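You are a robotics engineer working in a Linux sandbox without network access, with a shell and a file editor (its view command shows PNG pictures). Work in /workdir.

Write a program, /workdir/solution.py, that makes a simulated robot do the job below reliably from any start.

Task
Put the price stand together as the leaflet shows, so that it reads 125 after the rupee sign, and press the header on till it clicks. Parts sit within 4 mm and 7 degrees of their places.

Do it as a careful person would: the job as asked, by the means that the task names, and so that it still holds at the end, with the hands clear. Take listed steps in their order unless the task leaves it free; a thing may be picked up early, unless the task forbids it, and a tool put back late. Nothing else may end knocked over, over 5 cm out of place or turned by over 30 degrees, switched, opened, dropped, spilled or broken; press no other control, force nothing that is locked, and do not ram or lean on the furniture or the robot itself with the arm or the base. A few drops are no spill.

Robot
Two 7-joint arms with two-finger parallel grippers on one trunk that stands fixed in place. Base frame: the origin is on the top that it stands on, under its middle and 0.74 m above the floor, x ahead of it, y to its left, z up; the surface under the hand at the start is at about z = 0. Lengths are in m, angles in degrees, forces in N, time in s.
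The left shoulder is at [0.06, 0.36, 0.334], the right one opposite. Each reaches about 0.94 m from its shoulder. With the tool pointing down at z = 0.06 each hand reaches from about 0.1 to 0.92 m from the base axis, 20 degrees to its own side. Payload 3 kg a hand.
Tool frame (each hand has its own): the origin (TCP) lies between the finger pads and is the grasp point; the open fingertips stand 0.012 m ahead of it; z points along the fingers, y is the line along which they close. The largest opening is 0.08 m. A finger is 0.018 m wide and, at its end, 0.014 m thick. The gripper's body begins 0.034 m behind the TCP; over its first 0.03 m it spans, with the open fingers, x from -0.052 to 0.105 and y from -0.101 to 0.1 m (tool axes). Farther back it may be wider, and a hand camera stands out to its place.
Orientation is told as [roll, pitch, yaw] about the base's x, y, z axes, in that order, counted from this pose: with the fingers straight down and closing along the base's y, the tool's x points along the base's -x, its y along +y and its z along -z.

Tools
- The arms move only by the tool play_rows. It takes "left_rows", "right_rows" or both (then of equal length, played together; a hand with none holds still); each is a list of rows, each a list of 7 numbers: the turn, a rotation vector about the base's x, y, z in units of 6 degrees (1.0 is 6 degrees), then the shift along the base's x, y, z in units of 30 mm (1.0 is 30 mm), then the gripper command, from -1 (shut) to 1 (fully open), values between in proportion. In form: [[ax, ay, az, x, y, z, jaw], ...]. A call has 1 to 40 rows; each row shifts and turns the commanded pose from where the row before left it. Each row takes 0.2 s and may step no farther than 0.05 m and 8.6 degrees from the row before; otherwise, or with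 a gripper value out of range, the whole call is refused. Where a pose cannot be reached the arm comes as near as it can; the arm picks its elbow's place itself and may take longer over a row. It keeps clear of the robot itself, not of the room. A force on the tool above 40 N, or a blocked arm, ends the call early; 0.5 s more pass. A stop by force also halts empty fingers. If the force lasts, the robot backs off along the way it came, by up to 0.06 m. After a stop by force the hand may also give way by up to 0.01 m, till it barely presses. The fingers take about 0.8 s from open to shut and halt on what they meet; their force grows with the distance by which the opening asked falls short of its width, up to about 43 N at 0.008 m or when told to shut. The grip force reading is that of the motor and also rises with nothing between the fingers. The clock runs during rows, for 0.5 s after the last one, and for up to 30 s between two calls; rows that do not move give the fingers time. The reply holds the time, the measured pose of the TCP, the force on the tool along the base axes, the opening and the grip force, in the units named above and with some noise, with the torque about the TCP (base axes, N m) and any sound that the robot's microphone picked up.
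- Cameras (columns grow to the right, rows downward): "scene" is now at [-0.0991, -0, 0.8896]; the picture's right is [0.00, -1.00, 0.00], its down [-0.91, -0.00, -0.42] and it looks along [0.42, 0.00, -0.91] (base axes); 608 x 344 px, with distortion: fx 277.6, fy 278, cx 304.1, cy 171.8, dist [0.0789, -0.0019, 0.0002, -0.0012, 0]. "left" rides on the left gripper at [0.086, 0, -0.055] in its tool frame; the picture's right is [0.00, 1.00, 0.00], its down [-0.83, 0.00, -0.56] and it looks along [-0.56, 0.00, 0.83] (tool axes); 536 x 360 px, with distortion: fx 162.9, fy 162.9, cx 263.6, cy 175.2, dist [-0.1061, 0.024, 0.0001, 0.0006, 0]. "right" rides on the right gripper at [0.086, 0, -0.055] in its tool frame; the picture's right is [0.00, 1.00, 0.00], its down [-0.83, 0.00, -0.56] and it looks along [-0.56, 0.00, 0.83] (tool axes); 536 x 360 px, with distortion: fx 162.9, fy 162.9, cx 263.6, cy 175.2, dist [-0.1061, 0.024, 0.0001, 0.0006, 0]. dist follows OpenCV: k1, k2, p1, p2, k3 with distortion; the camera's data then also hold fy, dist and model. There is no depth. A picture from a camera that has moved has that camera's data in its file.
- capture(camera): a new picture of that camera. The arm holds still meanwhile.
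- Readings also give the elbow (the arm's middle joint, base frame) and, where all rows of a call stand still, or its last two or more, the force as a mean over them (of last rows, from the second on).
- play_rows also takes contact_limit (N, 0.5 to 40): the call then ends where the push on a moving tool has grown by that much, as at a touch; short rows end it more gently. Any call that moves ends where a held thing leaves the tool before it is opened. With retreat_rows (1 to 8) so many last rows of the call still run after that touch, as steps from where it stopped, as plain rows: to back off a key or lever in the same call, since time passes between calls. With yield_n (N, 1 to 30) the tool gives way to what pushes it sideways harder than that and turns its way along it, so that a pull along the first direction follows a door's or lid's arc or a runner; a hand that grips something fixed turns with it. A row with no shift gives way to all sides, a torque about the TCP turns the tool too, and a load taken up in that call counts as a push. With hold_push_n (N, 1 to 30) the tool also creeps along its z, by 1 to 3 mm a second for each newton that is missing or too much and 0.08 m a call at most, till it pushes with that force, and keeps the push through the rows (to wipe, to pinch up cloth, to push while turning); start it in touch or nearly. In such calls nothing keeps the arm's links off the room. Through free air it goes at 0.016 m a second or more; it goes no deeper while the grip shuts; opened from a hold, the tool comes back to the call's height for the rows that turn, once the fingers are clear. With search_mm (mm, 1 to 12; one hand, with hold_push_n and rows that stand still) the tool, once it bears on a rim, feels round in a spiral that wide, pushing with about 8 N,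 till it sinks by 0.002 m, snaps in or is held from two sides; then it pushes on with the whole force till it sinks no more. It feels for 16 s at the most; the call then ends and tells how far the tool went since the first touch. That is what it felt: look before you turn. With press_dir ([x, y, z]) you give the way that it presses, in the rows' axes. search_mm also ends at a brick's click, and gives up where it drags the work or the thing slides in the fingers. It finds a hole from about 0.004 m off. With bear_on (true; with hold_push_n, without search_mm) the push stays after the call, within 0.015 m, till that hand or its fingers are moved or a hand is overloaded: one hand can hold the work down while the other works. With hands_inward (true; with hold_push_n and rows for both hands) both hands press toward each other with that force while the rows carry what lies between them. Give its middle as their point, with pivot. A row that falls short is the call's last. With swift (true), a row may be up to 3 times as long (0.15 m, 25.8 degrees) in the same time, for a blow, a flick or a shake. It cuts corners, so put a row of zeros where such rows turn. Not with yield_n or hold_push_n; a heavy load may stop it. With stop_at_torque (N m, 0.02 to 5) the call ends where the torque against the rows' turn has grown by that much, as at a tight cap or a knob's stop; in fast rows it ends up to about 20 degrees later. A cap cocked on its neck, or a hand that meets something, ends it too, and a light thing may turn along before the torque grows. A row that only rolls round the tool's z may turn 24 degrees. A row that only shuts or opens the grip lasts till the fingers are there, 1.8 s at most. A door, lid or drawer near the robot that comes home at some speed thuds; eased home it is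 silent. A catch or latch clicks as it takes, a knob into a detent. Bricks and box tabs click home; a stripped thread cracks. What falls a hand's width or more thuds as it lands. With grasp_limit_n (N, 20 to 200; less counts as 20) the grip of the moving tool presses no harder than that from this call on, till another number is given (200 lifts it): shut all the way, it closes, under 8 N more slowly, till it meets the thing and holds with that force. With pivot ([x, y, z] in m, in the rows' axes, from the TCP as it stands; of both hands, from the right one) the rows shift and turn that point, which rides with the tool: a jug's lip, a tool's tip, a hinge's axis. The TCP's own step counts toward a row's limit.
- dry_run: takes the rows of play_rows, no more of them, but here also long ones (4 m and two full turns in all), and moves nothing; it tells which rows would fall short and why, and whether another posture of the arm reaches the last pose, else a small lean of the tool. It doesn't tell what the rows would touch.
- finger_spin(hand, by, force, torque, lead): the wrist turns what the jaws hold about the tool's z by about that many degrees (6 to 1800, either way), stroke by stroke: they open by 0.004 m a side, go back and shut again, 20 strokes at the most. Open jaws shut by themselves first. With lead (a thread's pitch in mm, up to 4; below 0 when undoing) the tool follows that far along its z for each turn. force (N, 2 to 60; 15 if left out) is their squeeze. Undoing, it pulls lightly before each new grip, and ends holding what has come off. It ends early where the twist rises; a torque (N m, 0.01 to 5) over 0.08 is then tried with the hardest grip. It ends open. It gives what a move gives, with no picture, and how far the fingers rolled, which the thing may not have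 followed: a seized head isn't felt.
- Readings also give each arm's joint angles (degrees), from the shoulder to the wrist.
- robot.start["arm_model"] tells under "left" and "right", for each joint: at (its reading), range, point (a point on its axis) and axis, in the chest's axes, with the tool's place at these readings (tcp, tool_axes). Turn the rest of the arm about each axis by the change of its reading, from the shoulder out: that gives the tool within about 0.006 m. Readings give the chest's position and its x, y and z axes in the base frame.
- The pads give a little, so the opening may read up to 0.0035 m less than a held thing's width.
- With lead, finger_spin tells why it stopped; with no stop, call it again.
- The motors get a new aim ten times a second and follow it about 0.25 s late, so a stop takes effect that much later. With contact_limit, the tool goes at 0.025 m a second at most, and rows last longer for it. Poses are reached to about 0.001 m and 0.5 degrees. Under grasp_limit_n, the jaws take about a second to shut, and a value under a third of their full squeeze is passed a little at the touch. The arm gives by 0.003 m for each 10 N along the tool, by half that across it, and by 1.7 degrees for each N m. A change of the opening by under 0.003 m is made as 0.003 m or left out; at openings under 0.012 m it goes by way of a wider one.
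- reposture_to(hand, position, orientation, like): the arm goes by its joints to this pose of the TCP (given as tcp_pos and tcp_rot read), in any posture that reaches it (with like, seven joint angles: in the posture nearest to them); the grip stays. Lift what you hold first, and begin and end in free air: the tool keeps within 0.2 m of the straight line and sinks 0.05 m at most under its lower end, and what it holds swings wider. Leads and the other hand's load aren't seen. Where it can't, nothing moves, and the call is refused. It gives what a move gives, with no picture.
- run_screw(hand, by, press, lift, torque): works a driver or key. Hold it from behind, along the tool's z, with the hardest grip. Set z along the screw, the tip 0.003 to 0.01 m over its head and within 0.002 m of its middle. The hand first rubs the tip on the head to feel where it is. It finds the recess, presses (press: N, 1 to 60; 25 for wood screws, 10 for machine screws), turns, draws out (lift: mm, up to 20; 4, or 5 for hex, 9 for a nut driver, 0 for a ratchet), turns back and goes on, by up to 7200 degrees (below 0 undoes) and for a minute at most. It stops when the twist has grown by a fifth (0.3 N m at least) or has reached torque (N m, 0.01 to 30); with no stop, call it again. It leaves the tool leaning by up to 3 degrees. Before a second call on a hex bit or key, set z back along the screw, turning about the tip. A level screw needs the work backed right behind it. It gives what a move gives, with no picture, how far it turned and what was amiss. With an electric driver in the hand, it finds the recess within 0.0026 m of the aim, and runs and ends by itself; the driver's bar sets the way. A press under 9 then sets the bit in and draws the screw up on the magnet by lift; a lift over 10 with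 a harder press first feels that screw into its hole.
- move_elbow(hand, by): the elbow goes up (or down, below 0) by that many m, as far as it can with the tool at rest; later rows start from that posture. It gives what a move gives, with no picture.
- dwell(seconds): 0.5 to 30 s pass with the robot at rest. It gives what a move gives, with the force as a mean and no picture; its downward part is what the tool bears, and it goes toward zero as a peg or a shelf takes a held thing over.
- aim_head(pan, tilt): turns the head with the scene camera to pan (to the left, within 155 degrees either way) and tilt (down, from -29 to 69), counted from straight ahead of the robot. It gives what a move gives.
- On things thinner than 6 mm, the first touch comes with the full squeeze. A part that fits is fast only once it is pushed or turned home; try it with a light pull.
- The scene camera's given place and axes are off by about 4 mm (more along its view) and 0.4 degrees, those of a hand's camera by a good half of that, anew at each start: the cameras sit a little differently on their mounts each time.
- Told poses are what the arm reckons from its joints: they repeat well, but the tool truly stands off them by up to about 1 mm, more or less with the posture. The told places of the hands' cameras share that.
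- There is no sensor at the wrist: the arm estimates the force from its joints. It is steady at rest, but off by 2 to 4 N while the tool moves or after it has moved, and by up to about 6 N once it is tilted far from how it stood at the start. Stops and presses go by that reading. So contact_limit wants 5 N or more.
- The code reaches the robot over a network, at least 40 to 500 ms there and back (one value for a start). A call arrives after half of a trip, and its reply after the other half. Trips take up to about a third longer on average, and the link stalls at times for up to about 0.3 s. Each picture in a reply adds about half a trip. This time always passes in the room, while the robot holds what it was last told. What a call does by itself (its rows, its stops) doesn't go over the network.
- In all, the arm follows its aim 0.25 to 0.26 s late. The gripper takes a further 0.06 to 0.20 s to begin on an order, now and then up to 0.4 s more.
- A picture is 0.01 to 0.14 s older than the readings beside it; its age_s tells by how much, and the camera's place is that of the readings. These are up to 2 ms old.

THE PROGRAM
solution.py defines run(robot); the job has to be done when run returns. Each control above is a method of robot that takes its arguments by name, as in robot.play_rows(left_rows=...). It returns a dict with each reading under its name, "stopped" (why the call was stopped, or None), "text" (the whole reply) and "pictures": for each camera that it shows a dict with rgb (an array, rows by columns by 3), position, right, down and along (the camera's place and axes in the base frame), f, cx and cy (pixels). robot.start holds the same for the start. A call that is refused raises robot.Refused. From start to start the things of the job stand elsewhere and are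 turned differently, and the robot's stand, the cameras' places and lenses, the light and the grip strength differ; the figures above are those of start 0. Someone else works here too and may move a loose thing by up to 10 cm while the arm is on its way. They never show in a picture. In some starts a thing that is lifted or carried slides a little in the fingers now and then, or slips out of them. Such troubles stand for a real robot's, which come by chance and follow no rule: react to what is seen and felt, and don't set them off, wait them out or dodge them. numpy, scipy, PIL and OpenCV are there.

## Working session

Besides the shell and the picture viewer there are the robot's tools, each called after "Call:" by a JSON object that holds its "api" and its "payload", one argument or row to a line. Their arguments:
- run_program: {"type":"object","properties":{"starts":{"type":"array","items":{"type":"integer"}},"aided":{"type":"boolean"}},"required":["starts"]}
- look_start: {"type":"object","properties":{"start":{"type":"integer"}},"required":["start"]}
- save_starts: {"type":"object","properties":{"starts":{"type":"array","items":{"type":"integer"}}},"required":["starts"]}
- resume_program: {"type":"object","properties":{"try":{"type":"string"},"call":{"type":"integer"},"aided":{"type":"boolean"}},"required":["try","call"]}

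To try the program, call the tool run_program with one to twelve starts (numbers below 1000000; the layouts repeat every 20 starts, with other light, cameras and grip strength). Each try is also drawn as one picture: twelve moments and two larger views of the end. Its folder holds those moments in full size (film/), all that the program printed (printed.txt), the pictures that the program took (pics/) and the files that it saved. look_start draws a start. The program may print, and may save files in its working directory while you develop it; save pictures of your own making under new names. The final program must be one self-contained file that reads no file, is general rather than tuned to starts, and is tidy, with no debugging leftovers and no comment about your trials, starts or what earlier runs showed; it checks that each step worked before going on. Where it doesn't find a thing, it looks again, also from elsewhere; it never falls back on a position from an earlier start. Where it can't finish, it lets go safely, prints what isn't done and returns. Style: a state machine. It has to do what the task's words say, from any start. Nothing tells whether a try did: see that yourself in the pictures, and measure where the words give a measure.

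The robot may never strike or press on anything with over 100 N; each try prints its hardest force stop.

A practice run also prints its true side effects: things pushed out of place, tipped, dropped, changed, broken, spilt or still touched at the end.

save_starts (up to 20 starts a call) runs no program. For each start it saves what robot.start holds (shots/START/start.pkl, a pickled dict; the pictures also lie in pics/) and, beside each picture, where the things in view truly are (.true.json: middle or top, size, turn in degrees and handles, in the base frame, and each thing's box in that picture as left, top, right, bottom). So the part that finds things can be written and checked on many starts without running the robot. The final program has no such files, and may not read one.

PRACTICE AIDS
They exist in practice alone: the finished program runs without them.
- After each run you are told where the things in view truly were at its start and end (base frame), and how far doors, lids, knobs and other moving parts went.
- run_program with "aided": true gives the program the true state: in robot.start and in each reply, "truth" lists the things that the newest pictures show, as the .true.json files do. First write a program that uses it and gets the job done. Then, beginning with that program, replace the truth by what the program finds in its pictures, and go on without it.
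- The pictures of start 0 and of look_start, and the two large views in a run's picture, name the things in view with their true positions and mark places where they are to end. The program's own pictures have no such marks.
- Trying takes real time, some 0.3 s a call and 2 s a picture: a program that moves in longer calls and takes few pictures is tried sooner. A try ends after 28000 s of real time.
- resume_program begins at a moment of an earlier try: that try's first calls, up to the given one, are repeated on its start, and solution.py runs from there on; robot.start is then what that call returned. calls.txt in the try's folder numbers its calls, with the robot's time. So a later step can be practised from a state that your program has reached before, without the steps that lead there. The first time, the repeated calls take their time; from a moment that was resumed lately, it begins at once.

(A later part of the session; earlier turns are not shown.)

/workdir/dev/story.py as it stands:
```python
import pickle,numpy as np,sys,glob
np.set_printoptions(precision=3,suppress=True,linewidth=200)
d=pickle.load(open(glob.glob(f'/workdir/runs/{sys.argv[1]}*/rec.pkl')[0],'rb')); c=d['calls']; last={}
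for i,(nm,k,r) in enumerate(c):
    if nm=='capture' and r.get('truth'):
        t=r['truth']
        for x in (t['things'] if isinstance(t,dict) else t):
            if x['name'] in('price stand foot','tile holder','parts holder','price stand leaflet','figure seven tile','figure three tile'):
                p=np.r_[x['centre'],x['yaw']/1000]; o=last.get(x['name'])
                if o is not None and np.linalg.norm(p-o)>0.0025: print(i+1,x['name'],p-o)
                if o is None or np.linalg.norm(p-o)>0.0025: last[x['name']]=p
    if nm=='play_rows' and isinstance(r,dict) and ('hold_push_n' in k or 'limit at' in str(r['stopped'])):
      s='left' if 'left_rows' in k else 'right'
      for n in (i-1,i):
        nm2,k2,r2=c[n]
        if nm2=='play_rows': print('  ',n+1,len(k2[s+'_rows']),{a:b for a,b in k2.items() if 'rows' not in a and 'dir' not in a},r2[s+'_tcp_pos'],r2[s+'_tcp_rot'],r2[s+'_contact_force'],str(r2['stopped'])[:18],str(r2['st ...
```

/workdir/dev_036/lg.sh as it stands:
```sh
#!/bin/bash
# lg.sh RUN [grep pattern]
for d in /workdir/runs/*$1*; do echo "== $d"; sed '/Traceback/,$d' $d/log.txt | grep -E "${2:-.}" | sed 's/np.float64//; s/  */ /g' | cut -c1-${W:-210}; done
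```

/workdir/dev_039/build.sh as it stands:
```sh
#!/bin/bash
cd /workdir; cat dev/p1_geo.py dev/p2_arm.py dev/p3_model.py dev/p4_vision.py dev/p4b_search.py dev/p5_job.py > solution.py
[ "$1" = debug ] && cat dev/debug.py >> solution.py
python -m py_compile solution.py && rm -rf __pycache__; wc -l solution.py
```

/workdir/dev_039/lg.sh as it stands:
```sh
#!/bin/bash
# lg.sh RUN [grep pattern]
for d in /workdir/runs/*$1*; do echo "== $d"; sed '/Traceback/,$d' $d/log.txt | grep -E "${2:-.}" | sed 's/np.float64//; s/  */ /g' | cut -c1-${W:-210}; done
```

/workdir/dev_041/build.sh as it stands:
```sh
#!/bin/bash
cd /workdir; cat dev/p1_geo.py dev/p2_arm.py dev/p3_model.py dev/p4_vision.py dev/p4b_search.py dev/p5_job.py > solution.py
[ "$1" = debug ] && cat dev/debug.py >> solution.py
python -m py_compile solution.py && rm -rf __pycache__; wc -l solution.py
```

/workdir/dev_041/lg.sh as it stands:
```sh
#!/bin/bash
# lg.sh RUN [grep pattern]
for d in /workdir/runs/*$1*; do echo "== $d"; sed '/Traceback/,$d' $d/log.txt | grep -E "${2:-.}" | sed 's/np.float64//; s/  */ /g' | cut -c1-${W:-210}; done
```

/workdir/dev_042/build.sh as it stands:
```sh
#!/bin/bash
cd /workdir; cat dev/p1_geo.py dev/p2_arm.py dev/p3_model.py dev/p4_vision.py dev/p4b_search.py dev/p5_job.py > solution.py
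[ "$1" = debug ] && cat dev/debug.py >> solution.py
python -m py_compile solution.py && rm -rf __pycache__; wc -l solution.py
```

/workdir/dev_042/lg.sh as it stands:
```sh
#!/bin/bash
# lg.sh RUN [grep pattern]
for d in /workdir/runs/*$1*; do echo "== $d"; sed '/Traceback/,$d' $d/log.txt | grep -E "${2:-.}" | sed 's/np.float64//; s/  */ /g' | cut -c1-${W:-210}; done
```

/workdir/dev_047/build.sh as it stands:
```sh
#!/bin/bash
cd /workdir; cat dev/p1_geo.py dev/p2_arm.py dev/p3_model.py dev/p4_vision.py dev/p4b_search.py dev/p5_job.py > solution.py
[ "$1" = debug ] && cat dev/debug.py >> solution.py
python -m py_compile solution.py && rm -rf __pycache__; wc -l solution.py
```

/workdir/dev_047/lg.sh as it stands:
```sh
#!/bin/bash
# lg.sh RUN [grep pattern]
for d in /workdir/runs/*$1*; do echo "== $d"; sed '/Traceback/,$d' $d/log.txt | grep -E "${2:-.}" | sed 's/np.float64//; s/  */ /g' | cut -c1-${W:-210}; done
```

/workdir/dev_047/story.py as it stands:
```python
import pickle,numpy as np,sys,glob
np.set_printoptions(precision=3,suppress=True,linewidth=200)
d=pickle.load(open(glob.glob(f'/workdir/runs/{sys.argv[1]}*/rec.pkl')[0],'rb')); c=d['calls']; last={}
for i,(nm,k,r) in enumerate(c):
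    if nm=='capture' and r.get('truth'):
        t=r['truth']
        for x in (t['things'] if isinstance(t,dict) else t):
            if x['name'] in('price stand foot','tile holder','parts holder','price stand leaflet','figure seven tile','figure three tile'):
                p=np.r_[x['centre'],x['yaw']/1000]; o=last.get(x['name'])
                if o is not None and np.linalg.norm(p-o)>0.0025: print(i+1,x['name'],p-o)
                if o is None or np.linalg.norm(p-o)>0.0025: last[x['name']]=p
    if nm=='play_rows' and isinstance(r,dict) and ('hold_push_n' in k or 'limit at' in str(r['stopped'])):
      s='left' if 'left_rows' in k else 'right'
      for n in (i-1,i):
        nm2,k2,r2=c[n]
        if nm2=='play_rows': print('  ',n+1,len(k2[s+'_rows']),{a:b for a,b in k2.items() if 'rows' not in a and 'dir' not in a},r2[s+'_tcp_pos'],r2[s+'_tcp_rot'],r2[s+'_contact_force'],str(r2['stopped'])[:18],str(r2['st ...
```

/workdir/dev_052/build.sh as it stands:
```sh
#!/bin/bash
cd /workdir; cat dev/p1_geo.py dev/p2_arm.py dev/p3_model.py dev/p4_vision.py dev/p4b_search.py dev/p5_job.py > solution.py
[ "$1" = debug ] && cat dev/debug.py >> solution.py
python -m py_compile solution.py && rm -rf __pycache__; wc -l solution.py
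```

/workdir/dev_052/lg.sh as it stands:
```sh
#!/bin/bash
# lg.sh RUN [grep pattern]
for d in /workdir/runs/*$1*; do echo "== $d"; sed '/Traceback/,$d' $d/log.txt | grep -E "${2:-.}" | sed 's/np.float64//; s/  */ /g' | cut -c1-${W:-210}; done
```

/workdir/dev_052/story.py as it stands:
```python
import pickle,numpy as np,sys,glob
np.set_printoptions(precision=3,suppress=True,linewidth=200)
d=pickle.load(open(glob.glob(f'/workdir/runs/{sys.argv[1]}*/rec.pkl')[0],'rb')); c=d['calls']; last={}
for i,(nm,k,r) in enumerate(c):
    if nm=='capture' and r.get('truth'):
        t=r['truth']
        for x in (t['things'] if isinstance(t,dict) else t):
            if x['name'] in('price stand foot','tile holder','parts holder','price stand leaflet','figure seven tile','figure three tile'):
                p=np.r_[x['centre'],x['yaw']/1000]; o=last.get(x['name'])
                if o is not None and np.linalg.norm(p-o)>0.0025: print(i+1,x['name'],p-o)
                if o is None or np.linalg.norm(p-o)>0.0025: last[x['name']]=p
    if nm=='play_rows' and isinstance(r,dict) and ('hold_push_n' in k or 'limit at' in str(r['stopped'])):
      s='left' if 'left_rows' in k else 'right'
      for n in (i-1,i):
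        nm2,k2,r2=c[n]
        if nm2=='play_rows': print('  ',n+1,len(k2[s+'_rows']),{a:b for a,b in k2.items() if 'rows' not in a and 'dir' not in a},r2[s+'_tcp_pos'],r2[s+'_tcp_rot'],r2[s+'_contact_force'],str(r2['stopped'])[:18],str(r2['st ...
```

Call:
{"api": "run_program", "payload": {
  "starts": [481,485,488,490,496,482],
  "aided": true
}}

```text
start 481: the program ran to its end; ended at 1144 s after 687 calls; force stops 2, the hardest at 40 N; side effects: stand frame was dropped, not set down; stand header was dropped, not set down; picture: runs/054_start481/film.png
truly, at the start (base frame, m): price stand foot middle [0.28, 0.079, 0.023], turned 134.0 degrees; square stem middle [0.264, 0.323, 0.049], turned -85.0 degrees; price frame middle [0.396, 0.335, 0.057], turned -85.0 degrees; rupee sign tile middle [0.281, -0.16, 0.043], turned -93.0 degrees; figure one tile middle [0.347, -0.228, 0.065], turned -93.0 degrees; figure two tile middle [0.354, -0.1, 0.065], turned -93.0 degrees; figure five tile middle [0.284, -0.097, 0.043], turned -93.0 degrees; offer header middle [0.322, 0.328, 0.053], turned -85.0 degrees; price stand leaflet middle [0.582, 0.102, 0.133], turned -91.0 degrees; parts holder middle [0.332, 0.329, 0.017], turned -85.0 degrees; figure three tile middle [0.35, -0.164, 0.065], turned -93.0 degrees; tile holder middle [0.315, -0.162, 0.02], turned -93.0 degrees; figure seven tile middle [0.277, -0.224, 0.043], turned -93.0 degrees
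truly, at the end (base frame, m): price stand foot middle [0.279, 0.08, 0.023], turned 133.0 degrees; square stem middle [0.279, 0.08, 0.057], turned -137.0 degrees; price frame middle [0.279, 0.08, 0.118], turned -137.0 degrees; rupee sign tile middle [0.332, 0.129, 0.142], turned -136.0 degrees; figure five tile middle [0.227, 0.03, 0.142], turned -137.0 degrees; offer header middle [0.279, 0.08, 0.192], turned -137.0 degrees; rakhi packet middle [0.015, -0.625, 0.009], turned -87.0 degrees
Slipped out of the fingers: stem
Slipped out of the fingers: frame
Slipped out of the fingers: rupee
Slipped out of the fingers: header
The header has clicked
Done: the stand reads rupee 1 2 5

start 485: the program ran to its end; ended at 1301 s after 1130 calls; force stops 0; side effects: none; picture: runs/054_start485/film.png
truly, at the start (base frame, m): price stand foot middle [0.289, 0.06, 0.023], turned 36.0 degrees; square stem middle [0.217, 0.325, 0.049], turned -83.0 degrees; price frame middle [0.349, 0.34, 0.057], turned -83.0 degrees; rupee sign tile middle [0.23, -0.156, 0.043], turned -94.0 degrees; figure one tile middle [0.296, -0.224, 0.065], turned -94.0 degrees; figure two tile middle [0.304, -0.097, 0.065], turned -94.0 degrees; figure five tile middle [0.234, -0.092, 0.043], turned -94.0 degrees; offer header middle [0.275, 0.332, 0.053], turned -83.0 degrees; price stand leaflet middle [0.531, 0.049, 0.133], turned -91.0 degrees; figure three tile middle [0.3, -0.161, 0.065], turned -94.0 degrees; parts holder middle [0.285, 0.333, 0.017], turned -83.0 degrees; tile holder middle [0.265, -0.158, 0.02], turned -94.0 degrees; figure seven tile middle [0.226, -0.22, 0.043], turned -94.0 degrees
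truly, at the end (base frame, m): price stand foot middle [0.289, 0.06, 0.023], turned 36.0 degrees; square stem middle [0.289, 0.06, 0.057], turned 126.0 degrees; price frame middle [0.289, 0.059, 0.118], turned -144.0 degrees; rupee sign tile middle [0.348, 0.102, 0.142], turned -144.0 degrees; figure one tile middle [0.309, 0.073, 0.142], turned -144.0 degrees; figure two tile middle [0.27, 0.045, 0.142], turned -144.0 degrees; figure five tile middle [0.23, 0.017, 0.142], turned -144.0 degrees; offer header middle [0.289, 0.059, 0.192], turned 36.0 degrees; rakhi packet middle [-0.035, -0.625, 0.009], turned -87.0 degrees
Slipped out of the fingers: stem
Slipped out of the fingers: frame
Slipped out of the fingers: rupee
Slipped out of the fingers: header
The header has clicked
Done: the stand reads rupee 1 2 5

start 488: the program ran to its end; ended at 1118 s after 693 calls; force stops 0; side effects: none; picture: runs/054_start488/film.png
truly, at the start (base frame, m): price stand foot middle [0.303, -0.032, 0.023], turned 158.0 degrees; square stem middle [0.263, 0.234, 0.049], turned -77.0 degrees; price frame middle [0.392, 0.265, 0.057], turned -77.0 degrees; rupee sign tile middle [0.291, -0.259, 0.043], turned -83.0 degrees; figure one tile middle [0.368, -0.314, 0.065], turned -83.0 degrees; figure two tile middle [0.353, -0.187, 0.065], turned -83.0 degrees; figure five tile middle [0.283, -0.196, 0.043], turned -83.0 degrees; offer header middle [0.32, 0.248, 0.053], turned -77.0 degrees; price stand leaflet middle [0.566, -0.057, 0.133], turned -90.0 degrees; figure three tile middle [0.36, -0.251, 0.065], turned -83.0 degrees; figure seven tile middle [0.299, -0.323, 0.043], turned -83.0 degrees; tile holder middle [0.326, -0.255, 0.02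], turned -83.0 degrees; parts holder middle [0.329, 0.25, 0.017], turned -77.0 degrees
truly, at the end (base frame, m): price stand foot middle [0.373, 0.036, 0.023], turned 158.0 degrees; square stem middle [0.373, 0.036, 0.057], turned 158.0 degrees; price frame middle [0.373, 0.036, 0.118], turned -111.0 degrees; rupee sign tile middle [0.399, 0.103, 0.142], turned -111.0 degrees; figure one tile middle [0.382, 0.058, 0.142], turned -111.0 degrees; figure two tile middle [0.364, 0.013, 0.142], turned -112.0 degrees; figure five tile middle [0.346, -0.031, 0.142], turned -111.0 degrees; offer header middle [0.373, 0.036, 0.192], turned -111.0 degrees; rakhi packet middle [0.015, -0.725, 0.009], turned -87.0 degrees
Slipped out of the fingers: stem
Slipped out of the fingers: frame
Slipped out of the fingers: 1
Slipped out of the fingers: header
The header has clicked
Done: the stand reads rupee 1 2 5

start 490: the program ran to its end; ended at 1390 s after 841 calls; force stops 0; side effects: none; picture: runs/054_start490/film.png
truly, at the start (base frame, m): price stand foot middle [0.361, 0.108, 0.023], turned -120.0 degrees; square stem middle [0.266, 0.417, 0.049], turned -102.0 degrees; price frame middle [0.396, 0.389, 0.057], turned -102.0 degrees; rupee sign tile middle [0.29, -0.106, 0.043], turned -92.0 degrees; figure one tile middle [0.358, -0.172, 0.065], turned -92.0 degrees; figure two tile middle [0.361, -0.044, 0.065], turned -92.0 degrees; figure five tile middle [0.291, -0.042, 0.043], turned -92.0 degrees; offer header middle [0.323, 0.405, 0.053], turned -102.0 degrees; price stand leaflet middle [0.58, 0.2, 0.133], turned -86.0 degrees; figure three tile middle [0.36, -0.108, 0.065], turned -92.0 degrees; parts holder middle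 [0.332, 0.403, 0.017], turned -102.0 degrees; tile holder middle [0.325, -0.107, 0.02], turned -92.0 degrees; figure seven tile middle [0.288, -0.17, 0.043], turned -92.0 degrees
truly, at the end (base frame, m): price stand foot middle [0.361, 0.108, 0.023], turned -120.0 degrees; square stem middle [0.361, 0.108, 0.057], turned -120.0 degrees; price frame middle [0.361, 0.108, 0.118], turned -119.0 degrees; rupee sign tile middle [0.397, 0.17, 0.142], turned -120.0 degrees; figure one tile middle [0.374, 0.129, 0.142], turned -119.0 degrees; figure two tile middle [0.349, 0.087, 0.142], turned -120.0 degrees; figure five tile middle [0.326, 0.045, 0.142], turned -119.0 degrees; offer header middle [0.361, 0.108, 0.192], turned -120.0 degrees
Slipped out of the fingers: stem
Slipped out of the fingers: frame
Slipped out of the fingers: 2
Slipped out of the fingers: header
The header has clicked
Done: the stand reads rupee 1 2 5

start 496: the program ran to its end; ended at 1238 s after 650 calls; force stops 0; side effects: stand frame was dropped, not set down; stand header was dropped, not set down; picture: runs/054_start496/film.png
truly, at the start (base frame, m): price stand foot middle [0.309, -0.032, 0.023], turned -120.0 degrees; square stem middle [0.261, 0.215, 0.049], turned -75.0 degrees; price frame middle [0.39, 0.249, 0.057], turned -75.0 degrees; rupee sign tile middle [0.293, -0.26, 0.043], turned -89.0 degrees; figure one tile middle [0.364, -0.323, 0.065], turned -89.0 degrees; figure two tile middle [0.361, -0.195, 0.065], turned -89.0 degrees; figure five tile middle [0.291, -0.196, 0.043], turned -89.0 degrees; offer header middle [0.317, 0.23, 0.053], turned -75.0 degrees; price stand leaflet middle [0.563, -0.04, 0.133], turned -91.0 degrees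; figure three tile middle [0.363, -0.259, 0.065], turned -89.0 degrees; figure seven tile middle [0.294, -0.324, 0.043], turned -89.0 degrees; tile holder middle [0.328, -0.26, 0.02], turned -89.0 degrees; parts holder middle [0.327, 0.233, 0.017], turned -75.0 degrees
truly, at the end (base frame, m): price stand foot middle [0.28, -0.031, 0.023], turned -120.0 degrees; square stem middle [0.279, -0.031, 0.057], turned -120.0 degrees; price frame middle [0.279, -0.031, 0.118], turned -121.0 degrees; rupee sign tile middle [0.316, 0.031, 0.142], turned -121.0 degrees; figure one tile middle [0.291, -0.011, 0.142], turned -121.0 degrees; figure two tile middle [0.266, -0.052, 0.142], turned -121.0 degrees; figure five tile middle [0.242, -0.094, 0.142], turned -121.0 degrees; offer header middle [0.279, -0.031, 0.192], turned -121.0 degrees; rakhi packet middle [0.015, -0.725, 0.009], turned -87.0 degrees
Slipped out of the fingers: stem
Slipped out of the fingers: frame
Slipped out of the fingers: 5
Slipped out of the fingers: header
The header has clicked
Done: the stand reads rupee 1 2 5

start 482: the program ran to its end; ended at 1162 s after 1665 calls; force stops 0; side effects: none; picture: runs/054_start482/film.png
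truly, at the start (base frame, m): price stand foot middle [0.226, 0.0, 0.023], turned 168.0 degrees; square stem middle [0.164, 0.261, 0.049], turned -93.0 degrees; price frame middle [0.296, 0.255, 0.057], turned -93.0 degrees; rupee sign tile middle [0.178, -0.209, 0.043], turned -91.0 degrees; figure one tile middle [0.248, -0.273, 0.065], turned -91.0 degrees; figure two tile middle [0.249, -0.145, 0.065], turned -91.0 degrees; figure five tile middle [0.179, -0.145, 0.043], turned -91.0 degrees; offer header middle [0.222, 0.258, 0.053], turned -93.0 degrees; price stand leaflet middle [0.473, -0.008, 0.133], turned -94.0 degrees; figure three tile middle [0.248, -0.209, 0.065], turned -91.0 degrees; tile holder middle [0.213, -0.209, 0.02], turned -91.0 degrees; figure seven tile middle [0.178, -0.273, 0.043], turned -91.0 degrees; parts holder middle [0.232, 0.258, 0.017], turned -93.0 degrees
truly, at the end (base frame, m): price stand foot middle [0.262, 0.022, 0.023], turned 168.0 degrees; square stem middle [0.136, 0.259, 0.019], turned -2.0 degrees; price frame middle [0.335, 0.254, 0.057], turned -93.0 degrees; rupee sign tile middle [0.178, -0.209, 0.043], turned -91.0 degrees; figure one tile middle [0.248, -0.273, 0.065], turned -91.0 degrees; figure two tile middle [0.249, -0.145, 0.065], turned -91.0 degrees; figure five tile middle [0.179, -0.145, 0.043], turned -91.0 degrees; offer header middle [0.26, 0.257, 0.053], turned -92.0 degrees; parts holder middle [0.27, 0.256, 0.017], turned -92.0 degrees; price stand leaflet middle [0.473, -0.008, 0.133], turned -94.0 degrees
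Slipped out of the fingers: stem
Not done: stem, frame, rupee, 1, 2, 5, header (dragging the fallen part did not succeed)
```

```bash
cd /workdir; W=200 dev/lg.sh 054_ 'leant|limit at|blocked|REFUSED|GIVE|Error|Traceback'
```

```text
== /workdir/runs/054_start481
268 467.2 !! play_rows {'hold_push_n': 8, 'press_dir': [0, 0, -1], 'contact_limit': 20} STOP stopped in row 27 (left hand): the force on the tool passed its limit at 40 N (the readings are from after 
308 564.9 !! play_rows {'hold_push_n': 8, 'press_dir': [0, 0, -1], 'contact_limit': 20} STOP stopped in row 2 (left hand): the force on the tool passed its limit at 40 N (the readings are from after t
== /workdir/runs/054_start482
384 306.5 !! play_rows {'hold_push_n': 8, 'press_dir': [0, 0, -1], 'contact_limit': 20} STOP stopped in row 18 (right hand): the arm was blocked (arm near the robot's body); the commanded pose is now 
1262 810.7 !! play_rows {'hold_push_n': 8, 'press_dir': [0, 0, -1], 'contact_limit': 20} the right forearm leant on something, up to 7 N
1665 1161.8 GIVE_UP ['stem'] r 
== /workdir/runs/054_start485
== /workdir/runs/054_start488
== /workdir/runs/054_start490
== /workdir/runs/054_start496
```

```bash
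cd /workdir; python dev/story.py 054_start488 | grep -v "^   " | head; W=170 dev/lg.sh 054_start488 'slide|outlook|ARRANGE|trial foot' | head -20
```

```text
25 price stand foot [0.04  0.038 0.    0.001]
27 price stand foot [0.029 0.028 0.    0.   ]
379 figure seven tile [-0.007 -0.001  0.     0.   ]
== /workdir/runs/054_start488
 14 23.1 trial foot 0.39 [-66.5 -5.7 -0.2]
 14 23.1 trial foot 0.63 [376.6 306.7 0.8]
 20 35.6 ARRANGE ['stem'] l 
 20 35.6 outlook [0.11 0.18 0.33 0.47 0.2 6. 0.14]
 27 58.0 trial foot 0.20 [303.4 -33. -0.1]
 27 58.0 trial foot 0.23 [302.7 -33.8 0.4]
 27 58.0 trial foot 0.22 [339.4 1.1 -0.3]
 27 58.0 trial foot 0.19 [-54.6 -23. 0.1]
 27 58.0 slide foot [ 0. 42. 0.] True [0. 0. 0.]
 36 72.2 trial foot 0.07 [302.4 -31. 0. ]
 36 72.2 trial foot 0.06 [314.3 -28.3 0.4]
 36 72.2 trial foot 0.33 [-57.7 -9.6 -2.4]
 36 72.2 trial foot 0.22 [382.9 312.5 -0. ]
 36 72.2 ARRANGE ['stem'] l 
 36 72.2 outlook [0.11 0.18 0.41 0.56 0.28 0.3 0.13]
```

```bash
cd /workdir; dev/build.sh; rm -rf dev_054; cp -r dev dev_054; cp solution.py dev_054/solution_final.py; awk 'length>120' solution.py; grep -n "DEV ONLY\|truth\|open(\|pickle\|print(" solution.py; python -m pyflakes solution.py 2>&1 | head; sed -n 1,30p solution.py
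```

```text
1921 solution.py
1698:                print("The header has clicked" if home() else "The header is fully down, but no click was heard")
1737:        print(f"Slipped out of the fingers: {self.todo[0]}")
1901:        print("Done:" if signs == list(POCKETS) else "Put together, but not confirmed:", "the stand reads", *signs)
1917:                print(f"The arm was stopped: {trouble}")
1920:                print(f"Not done: {', '.join(job.todo)} ({trouble})")
python3.13: No module named pyflakes
"""Put the price stand together: stem, frame, the tiles for "rupee 1 2 5", then the header.

The hand cameras find the foot and the two holders by colour. Box models of the parts are
then fitted to the edges in the pictures, the held part and its seat together, and the part
is fed in under a force limit. A part that slips out of the fingers is searched for; if it
lies on its side, one hand takes it up and holds it out, upright, to the other.
Job is the state machine: each state checks its step and returns the next state.
"""
import contextlib
import itertools

import cv2
import numpy as np
from numpy.linalg import inv, norm
from scipy.optimize import linear_sum_assignment
from scipy.spatial.transform import Rotation

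MM = 0.001
DEG = np.pi / 180


# ---------------------------------------------------------------- poses (4 x 4 matrices)

def pose(at=(0, 0, 0), yaw=0.0, pitch=0.0, roll=0.0):
    matrix = np.eye(4)
    matrix[:3, :3] = Rotation.from_euler("xyz", [roll, pitch, yaw], degrees=True).as_matrix()
    matrix[:3, 3] = at
    return matrix
```

Call:
{"api": "run_program", "payload": {
  "starts": [500,501,502,503,504,505,506,507,508,509]
}}

```text
start 500: the program ran to its end; ended at 477 s after 362 calls; force stops 0; side effects: none; picture: runs/055_start500/film.png
truly, at the start (base frame, m): price stand foot middle [0.293, 0.029, 0.023], turned -23.0 degrees; square stem middle [0.213, 0.269, 0.049], turned -83.0 degrees; price frame middle [0.345, 0.285, 0.057], turned -83.0 degrees; rupee sign tile middle [0.235, -0.211, 0.043], turned -102.0 degrees; figure one tile middle [0.29, -0.289, 0.065], turned -102.0 degrees; figure two tile middle [0.317, -0.163, 0.065], turned -102.0 degrees; figure five tile middle [0.249, -0.149, 0.043], turned -102.0 degrees; offer header middle [0.271, 0.276, 0.053], turned -83.0 degrees; figure three tile middle [0.303, -0.226, 0.065], turned -102.0 degrees; price stand leaflet middle [0.502, 0.031, 0.133], turned -90.0 degrees; tile holder middle [0.269, -0.219, 0.02], turned -102.0 degrees; figure seven tile middle [0.221, -0.274, 0.043], turned -102.0 degrees; parts holder middle [0.281, 0.277, 0.017], turned -83.0 degrees
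truly, at the end (base frame, m): price stand foot middle [0.294, 0.03, 0.023], turned -23.0 degrees; square stem middle [0.294, 0.03, 0.057], turned -113.0 degrees; price frame middle [0.294, 0.03, 0.118], turned -113.0 degrees; rupee sign tile middle [0.322, 0.097, 0.142], turned -113.0 degrees; figure one tile middle [0.304, 0.053, 0.142], turned -113.0 degrees; figure two tile middle [0.284, 0.009, 0.142], turned -113.0 degrees; figure five tile middle [0.266, -0.036, 0.142], turned -114.0 degrees; offer header middle [0.294, 0.03, 0.192], turned -113.0 degrees; rakhi packet middle [-0.035, -0.675, 0.009], turned -87.0 degrees
The header has clicked
Done: the stand reads rupee 1 2 5

start 501: the program ran to its end; ended at 576 s after 455 calls; force stops 0; side effects: none; picture: runs/055_start501/film.png
truly, at the start (base frame, m): price stand foot middle [0.28, 0.079, 0.023], turned 134.0 degrees; square stem middle [0.264, 0.323, 0.049], turned -85.0 degrees; price frame middle [0.396, 0.335, 0.057], turned -85.0 degrees; rupee sign tile middle [0.281, -0.16, 0.043], turned -93.0 degrees; figure one tile middle [0.347, -0.228, 0.065], turned -93.0 degrees; figure two tile middle [0.354, -0.1, 0.065], turned -93.0 degrees; figure five tile middle [0.284, -0.097, 0.043], turned -93.0 degrees; offer header middle [0.322, 0.328, 0.053], turned -85.0 degrees; price stand leaflet middle [0.582, 0.102, 0.133], turned -91.0 degrees; parts holder middle [0.332, 0.329, 0.017], turned -85.0 degrees; figure three tile middle [0.35, -0.164, 0.065], turned -93.0 degrees; tile holder middle [0.315, -0.162, 0.02], turned -93.0 degrees; figure seven tile middle [0.277, -0.224, 0.043], turned -93.0 degrees
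truly, at the end (base frame, m): price stand foot middle [0.282, 0.078, 0.023], turned 133.0 degrees; square stem middle [0.282, 0.078, 0.057], turned -137.0 degrees; price frame middle [0.282, 0.078, 0.118], turned -137.0 degrees; rupee sign tile middle [0.336, 0.127, 0.142], turned -137.0 degrees; figure one tile middle [0.3, 0.094, 0.142], turned -137.0 degrees; figure two tile middle [0.265, 0.061, 0.142], turned -137.0 degrees; figure five tile middle [0.23, 0.028, 0.142], turned -137.0 degrees; offer header middle [0.282, 0.078, 0.192], turned -137.0 degrees; rakhi packet middle [0.015, -0.625, 0.009], turned -87.0 degrees
Slipped out of the fingers: stem
The header has clicked
Done: the stand reads rupee 1 2 5

start 502: the program ran to its end; ended at 585 s after 469 calls; force stops 0; side effects: none; picture: runs/055_start502/film.png
truly, at the start (base frame, m): price stand foot middle [0.226, 0.0, 0.023], turned 168.0 degrees; square stem middle [0.164, 0.261, 0.049], turned -93.0 degrees; price frame middle [0.296, 0.255, 0.057], turned -93.0 degrees; rupee sign tile middle [0.179, -0.209, 0.043], turned -91.0 degrees; figure one tile middle [0.248, -0.273, 0.065], turned -91.0 degrees; figure two tile middle [0.249, -0.145, 0.065], turned -91.0 degrees; figure five tile middle [0.179, -0.145, 0.043], turned -91.0 degrees; offer header middle [0.222, 0.258, 0.053], turned -93.0 degrees; price stand leaflet middle [0.473, -0.008, 0.133], turned -93.0 degrees; parts holder middle [0.232, 0.258, 0.017], turned -93.0 degrees; figure three tile middle [0.249, -0.209, 0.065], turned -91.0 degrees; figure seven tile middle [0.178, -0.273, 0.043], turned -91.0 degrees; tile holder middle [0.214, -0.209, 0.02], turned -91.0 degrees
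truly, at the end (base frame, m): price stand foot middle [0.264, 0.023, 0.023], turned 168.0 degrees; square stem middle [0.264, 0.022, 0.057], turned -102.0 degrees; price frame middle [0.264, 0.023, 0.118], turned -102.0 degrees; rupee sign tile middle [0.279, 0.093, 0.142], turned -103.0 degrees; figure one tile middle [0.269, 0.046, 0.142], turned -102.0 degrees; figure two tile middle [0.258, -0.001, 0.142], turned -102.0 degrees; figure five tile middle [0.249, -0.048, 0.142], turned -103.0 degrees; offer header middle [0.264, 0.023, 0.192], turned -103.0 degrees; rakhi packet middle [-0.085, -0.675, 0.009], turned -87.0 degrees
The header has clicked
Done: the stand reads rupee 1 2 5

start 503: the program ran to its end; ended at 607 s after 326 calls; force stops 0; side effects: none; picture: runs/055_start503/film.png
truly, at the start (base frame, m): price stand foot middle [0.356, 0.098, 0.023], turned 89.0 degrees; square stem middle [0.266, 0.308, 0.049], turned -95.0 degrees; price frame middle [0.398, 0.297, 0.057], turned -95.0 degrees; rupee sign tile middle [0.281, -0.162, 0.043], turned -93.0 degrees; figure one tile middle [0.347, -0.23, 0.065], turned -93.0 degrees; figure two tile middle [0.355, -0.103, 0.065], turned -93.0 degrees; figure five tile middle [0.285, -0.098, 0.043], turned -93.0 degrees; offer header middle [0.324, 0.303, 0.053], turned -95.0 degrees; figure three tile middle [0.351, -0.166, 0.065], turned -93.0 degrees; tile holder middle [0.316, -0.164, 0.02], turned -93.0 degrees; figure seven tile middle [0.277, -0.226, 0.043], turned -93.0 degrees; price stand leaflet middle [0.587, 0.153, 0.133], turned -81.0 degrees; parts holder middle [0.334, 0.303, 0.017], turned -95.0 degrees
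truly, at the end (base frame, m): price stand foot middle [0.356, 0.098, 0.023], turned 89.0 degrees; square stem middle [0.356, 0.098, 0.057], turned -91.0 degrees; price frame middle [0.356, 0.098, 0.118], turned -91.0 degrees; rupee sign tile middle [0.358, 0.171, 0.142], turned -91.0 degrees; figure one tile middle [0.357, 0.122, 0.142], turned -90.0 degrees; figure two tile middle [0.357, 0.074, 0.142], turned -91.0 degrees; figure five tile middle [0.356, 0.026, 0.142], turned -91.0 degrees; offer header middle [0.356, 0.098, 0.192], turned -90.0 degrees; rakhi packet middle [0.015, -0.625, 0.009], turned -87.0 degrees
The header has clicked
Done: the stand reads rupee 1 2 5

start 504: the program ran to its end; ended at 606 s after 358 calls; force stops 0; side effects: none; picture: runs/055_start504/film.png
truly, at the start (base frame, m): price stand foot middle [0.302, 0.027, 0.023], turned -63.0 degrees; square stem middle [0.263, 0.298, 0.049], turned -87.0 degrees; price frame middle [0.396, 0.305, 0.057], turned -87.0 degrees; rupee sign tile middle [0.29, -0.205, 0.043], turned -90.0 degrees; figure one tile middle [0.36, -0.269, 0.065], turned -90.0 degrees; figure two tile middle [0.36, -0.141, 0.065], turned -90.0 degrees; figure five tile middle [0.29, -0.141, 0.043], turned -90.0 degrees; offer header middle [0.321, 0.301, 0.053], turned -87.0 degrees; figure three tile middle [0.36, -0.205, 0.065], turned -90.0 degrees; price stand leaflet middle [0.559, 0.112, 0.133], turned -94.0 degrees; tile holder middle [0.325, -0.205, 0.02], turned -90.0 degrees; figure seven tile middle [0.29, -0.269, 0.043], turned -90.0 degrees; parts holder middle [0.331, 0.301, 0.017], turned -87.0 degrees
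truly, at the end (base frame, m): price stand foot middle [0.302, 0.027, 0.023], turned -63.0 degrees; square stem middle [0.302, 0.027, 0.057], turned -63.0 degrees; price frame middle [0.302, 0.027, 0.118], turned -62.0 degrees; rupee sign tile middle [0.269, 0.091, 0.142], turned -62.0 degrees; figure one tile middle [0.29, 0.049, 0.142], turned -63.0 degrees; figure two tile middle [0.313, 0.006, 0.142], turned -62.0 degrees; figure five tile middle [0.335, -0.038, 0.142], turned -62.0 degrees; offer header middle [0.302, 0.027, 0.192], turned -62.0 degrees; rakhi packet middle [0.015, -0.675, 0.009], turned -87.0 degrees
The header has clicked
Done: the stand reads rupee 1 2 5

start 505: the program ran to its end; ended at 440 s after 347 calls; force stops 0; side effects: none; picture: runs/055_start505/film.png
truly, at the start (base frame, m): price stand foot middle [0.289, 0.059, 0.023], turned 36.0 degrees; square stem middle [0.217, 0.325, 0.049], turned -83.0 degrees; price frame middle [0.349, 0.34, 0.057], turned -83.0 degrees; rupee sign tile middle [0.23, -0.156, 0.043], turned -94.0 degrees; figure one tile middle [0.296, -0.225, 0.065], turned -94.0 degrees; figure two tile middle [0.304, -0.097, 0.065], turned -94.0 degrees; figure five tile middle [0.234, -0.092, 0.043], turned -94.0 degrees; offer header middle [0.275, 0.332, 0.053], turned -83.0 degrees; price stand leaflet middle [0.531, 0.049, 0.133], turned -91.0 degrees; figure three tile middle [0.3, -0.161, 0.065], turned -94.0 degrees; parts holder middle [0.285, 0.333, 0.017], turned -83.0 degrees; tile holder middle [0.265, -0.158, 0.02], turned -94.0 degrees; figure seven tile middle [0.226, -0.22, 0.043], turned -94.0 degrees
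truly, at the end (base frame, m): price stand foot middle [0.289, 0.06, 0.023], turned 36.0 degrees; square stem middle [0.289, 0.059, 0.057], turned -144.0 degrees; price frame middle [0.289, 0.059, 0.118], turned -53.0 degrees; rupee sign tile middle [0.246, 0.118, 0.142], turned -53.0 degrees; figure one tile middle [0.275, 0.079, 0.142], turned -53.0 degrees; figure two tile middle [0.304, 0.041, 0.142], turned -53.0 degrees; figure five tile middle [0.333, 0.001, 0.142], turned -53.0 degrees; offer header middle [0.289, 0.059, 0.192], turned -53.0 degrees; rakhi packet middle [-0.035, -0.625, 0.009], turned -87.0 degrees
The header has clicked
Done: the stand reads rupee 1 2 5

start 506: the program ran to its end; ended at 500 s after 341 calls; force stops 0; side effects: none; picture: runs/055_start506/film.png
truly, at the start (base frame, m): price stand foot middle [0.318, 0.035, 0.023], turned -12.0 degrees; square stem middle [0.216, 0.259, 0.049], turned -85.0 degrees; price frame middle [0.348, 0.269, 0.057], turned -85.0 degrees; rupee sign tile middle [0.238, -0.206, 0.043], turned -88.0 degrees; figure one tile middle [0.311, -0.267, 0.065], turned -88.0 degrees; figure two tile middle [0.306, -0.139, 0.065], turned -88.0 degrees; figure five tile middle [0.236, -0.142, 0.043], turned -88.0 degrees; offer header middle [0.274, 0.263, 0.053], turned -85.0 degrees; price stand leaflet middle [0.526, 0.019, 0.133], turned -88.0 degrees; figure three tile middle [0.308, -0.203, 0.065], turned -88.0 degrees; tile holder middle [0.273, -0.204, 0.02], turned -88.0 degrees; figure seven tile middle [0.241, -0.27, 0.043], turned -88.0 degrees; parts holder middle [0.284, 0.264, 0.017], turned -85.0 degrees
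truly, at the end (base frame, m): price stand foot middle [0.318, 0.035, 0.023], turned -12.0 degrees; square stem middle [0.318, 0.035, 0.057], turned -101.0 degrees; price frame middle [0.318, 0.035, 0.118], turned -101.0 degrees; rupee sign tile middle [0.331, 0.106, 0.142], turned -100.0 degrees; figure one tile middle [0.323, 0.059, 0.142], turned -100.0 degrees; figure two tile middle [0.314, 0.012, 0.142], turned -101.0 degrees; figure five tile middle [0.304, -0.035, 0.142], turned -100.0 degrees; offer header middle [0.318, 0.035, 0.192], turned -100.0 degrees; rakhi packet middle [-0.035, -0.675, 0.009], turned -87.0 degrees
The header has clicked
Done: the stand reads rupee 1 2 5

start 507: the program ran to its end; ended at 462 s after 351 calls; force stops 0; side effects: none; picture: runs/055_start507/film.png
truly, at the start (base frame, m): price stand foot middle [0.314, 0.045, 0.023], turned -75.0 degrees; square stem middle [0.262, 0.305, 0.049], turned -90.0 degrees; price frame middle [0.395, 0.305, 0.057], turned -90.0 degrees; rupee sign tile middle [0.293, -0.161, 0.043], turned -89.0 degrees; figure one tile middle [0.364, -0.224, 0.065], turned -89.0 degrees; figure two tile middle [0.361, -0.096, 0.065], turned -89.0 degrees; figure five tile middle [0.291, -0.097, 0.043], turned -89.0 degrees; offer header middle [0.32, 0.305, 0.053], turned -90.0 degrees; figure three tile middle [0.363, -0.16, 0.065], turned -89.0 degrees; price stand leaflet middle [0.588, 0.018, 0.133], turned -83.0 degrees; tile holder middle [0.328, -0.16, 0.02], turned -89.0 degrees; figure seven tile middle [0.294, -0.225, 0.043], turned -89.0 degrees; parts holder middle [0.33, 0.305, 0.017], turned -90.0 degrees
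truly, at the end (base frame, m): price stand foot middle [0.314, 0.045, 0.023], turned -75.0 degrees; square stem middle [0.314, 0.045, 0.057], turned -165.0 degrees; price frame middle [0.314, 0.045, 0.118], turned -75.0 degrees; rupee sign tile middle [0.295, 0.114, 0.142], turned -75.0 degrees; figure one tile middle [0.307, 0.068, 0.142], turned -75.0 degrees; figure two tile middle [0.32, 0.022, 0.142], turned -75.0 degrees; figure five tile middle [0.333, -0.025, 0.142], turned -75.0 degrees; offer header middle [0.314, 0.045, 0.192], turned -75.0 degrees; rakhi packet middle [0.015, -0.625, 0.009], turned -87.0 degrees
Slipped out of the fingers: header
The header has clicked
Done: the stand reads rupee 1 2 5

start 508: the program ran to its end; ended at 628 s after 502 calls; force stops 0; side effects: none; picture: runs/055_start508/film.png
truly, at the start (base frame, m): price stand foot middle [0.303, -0.032, 0.023], turned 158.0 degrees; square stem middle [0.263, 0.234, 0.049], turned -77.0 degrees; price frame middle [0.392, 0.265, 0.057], turned -77.0 degrees; rupee sign tile middle [0.291, -0.259, 0.043], turned -83.0 degrees; figure one tile middle [0.368, -0.314, 0.065], turned -83.0 degrees; figure two tile middle [0.353, -0.187, 0.065], turned -83.0 degrees; figure five tile middle [0.283, -0.196, 0.043], turned -83.0 degrees; offer header middle [0.32, 0.248, 0.053], turned -77.0 degrees; figure three tile middle [0.36, -0.251, 0.065], turned -83.0 degrees; price stand leaflet middle [0.566, -0.057, 0.133], turned -90.0 degrees; figure seven tile middle [0.299, -0.323, 0.043], turned -83.0 degrees; tile holder middle [0.326, -0.255, 0.02], turned -83.0 degrees; parts holder middle [0.329, 0.25, 0.017], turned -77.0 degrees
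truly, at the end (base frame, m): price stand foot middle [0.264, 0.033, 0.023], turned 158.0 degrees; square stem middle [0.264, 0.033, 0.057], turned -112.0 degrees; price frame middle [0.264, 0.033, 0.118], turned -112.0 degrees; rupee sign tile middle [0.291, 0.1, 0.142], turned -112.0 degrees; figure one tile middle [0.273, 0.056, 0.142], turned -112.0 degrees; figure two tile middle [0.255, 0.011, 0.142], turned -113.0 degrees; figure five tile middle [0.236, -0.034, 0.142], turned -112.0 degrees; offer header middle [0.264, 0.033, 0.192], turned -112.0 degrees; rakhi packet middle [0.015, -0.725, 0.009], turned -87.0 degrees
The header has clicked
Done: the stand reads rupee 1 2 5

start 509: the program ran to its end; ended at 1195 s after 798 calls; force stops 0; side effects: none; picture: runs/055_start509/film.png
truly, at the start (base frame, m): price stand foot middle [0.263, 0.1, 0.023], turned 21.0 degrees; square stem middle [0.258, 0.354, 0.049], turned -94.0 degrees; price frame middle [0.39, 0.345, 0.057], turned -94.0 degrees; rupee sign tile middle [0.295, -0.108, 0.043], turned -86.0 degrees; figure one tile middle [0.369, -0.167, 0.065], turned -86.0 degrees; figure two tile middle [0.361, -0.039, 0.065], turned -86.0 degrees; figure five tile middle [0.291, -0.044, 0.043], turned -86.0 degrees; offer header middle [0.316, 0.35, 0.053], turned -94.0 degrees; price stand leaflet middle [0.583, 0.22, 0.133], turned -84.0 degrees; parts holder middle [0.326, 0.349, 0.017], turned -94.0 degrees; figure three tile middle [0.365, -0.103, 0.065], turned -86.0 degrees; tile holder middle [0.33, -0.105, 0.02], turned -86.0 degrees; figure seven tile middle [0.3, -0.172, 0.043], turned -86.0 degrees
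truly, at the end (base frame, m): price stand foot middle [0.263, 0.1, 0.023], turned 21.0 degrees; price frame middle [0.263, 0.1, 0.118], turned -69.0 degrees; rupee sign tile middle [0.238, 0.167, 0.142], turned -69.0 degrees; figure one tile middle [0.255, 0.122, 0.142], turned -69.0 degrees; figure two tile middle [0.273, 0.077, 0.142], turned -69.0 degrees; figure five tile middle [0.29, 0.033, 0.142], turned -69.0 degrees; offer header middle [0.263, 0.1, 0.192], turned -69.0 degrees
Slipped out of the fingers: 5
Slipped out of the fingers: header
The header has clicked
Done: the stand reads rupee 1 2 5
```

```bash
cd /workdir; cmp solution.py dev_054/solution_final.py && echo same
```

```text
same
```

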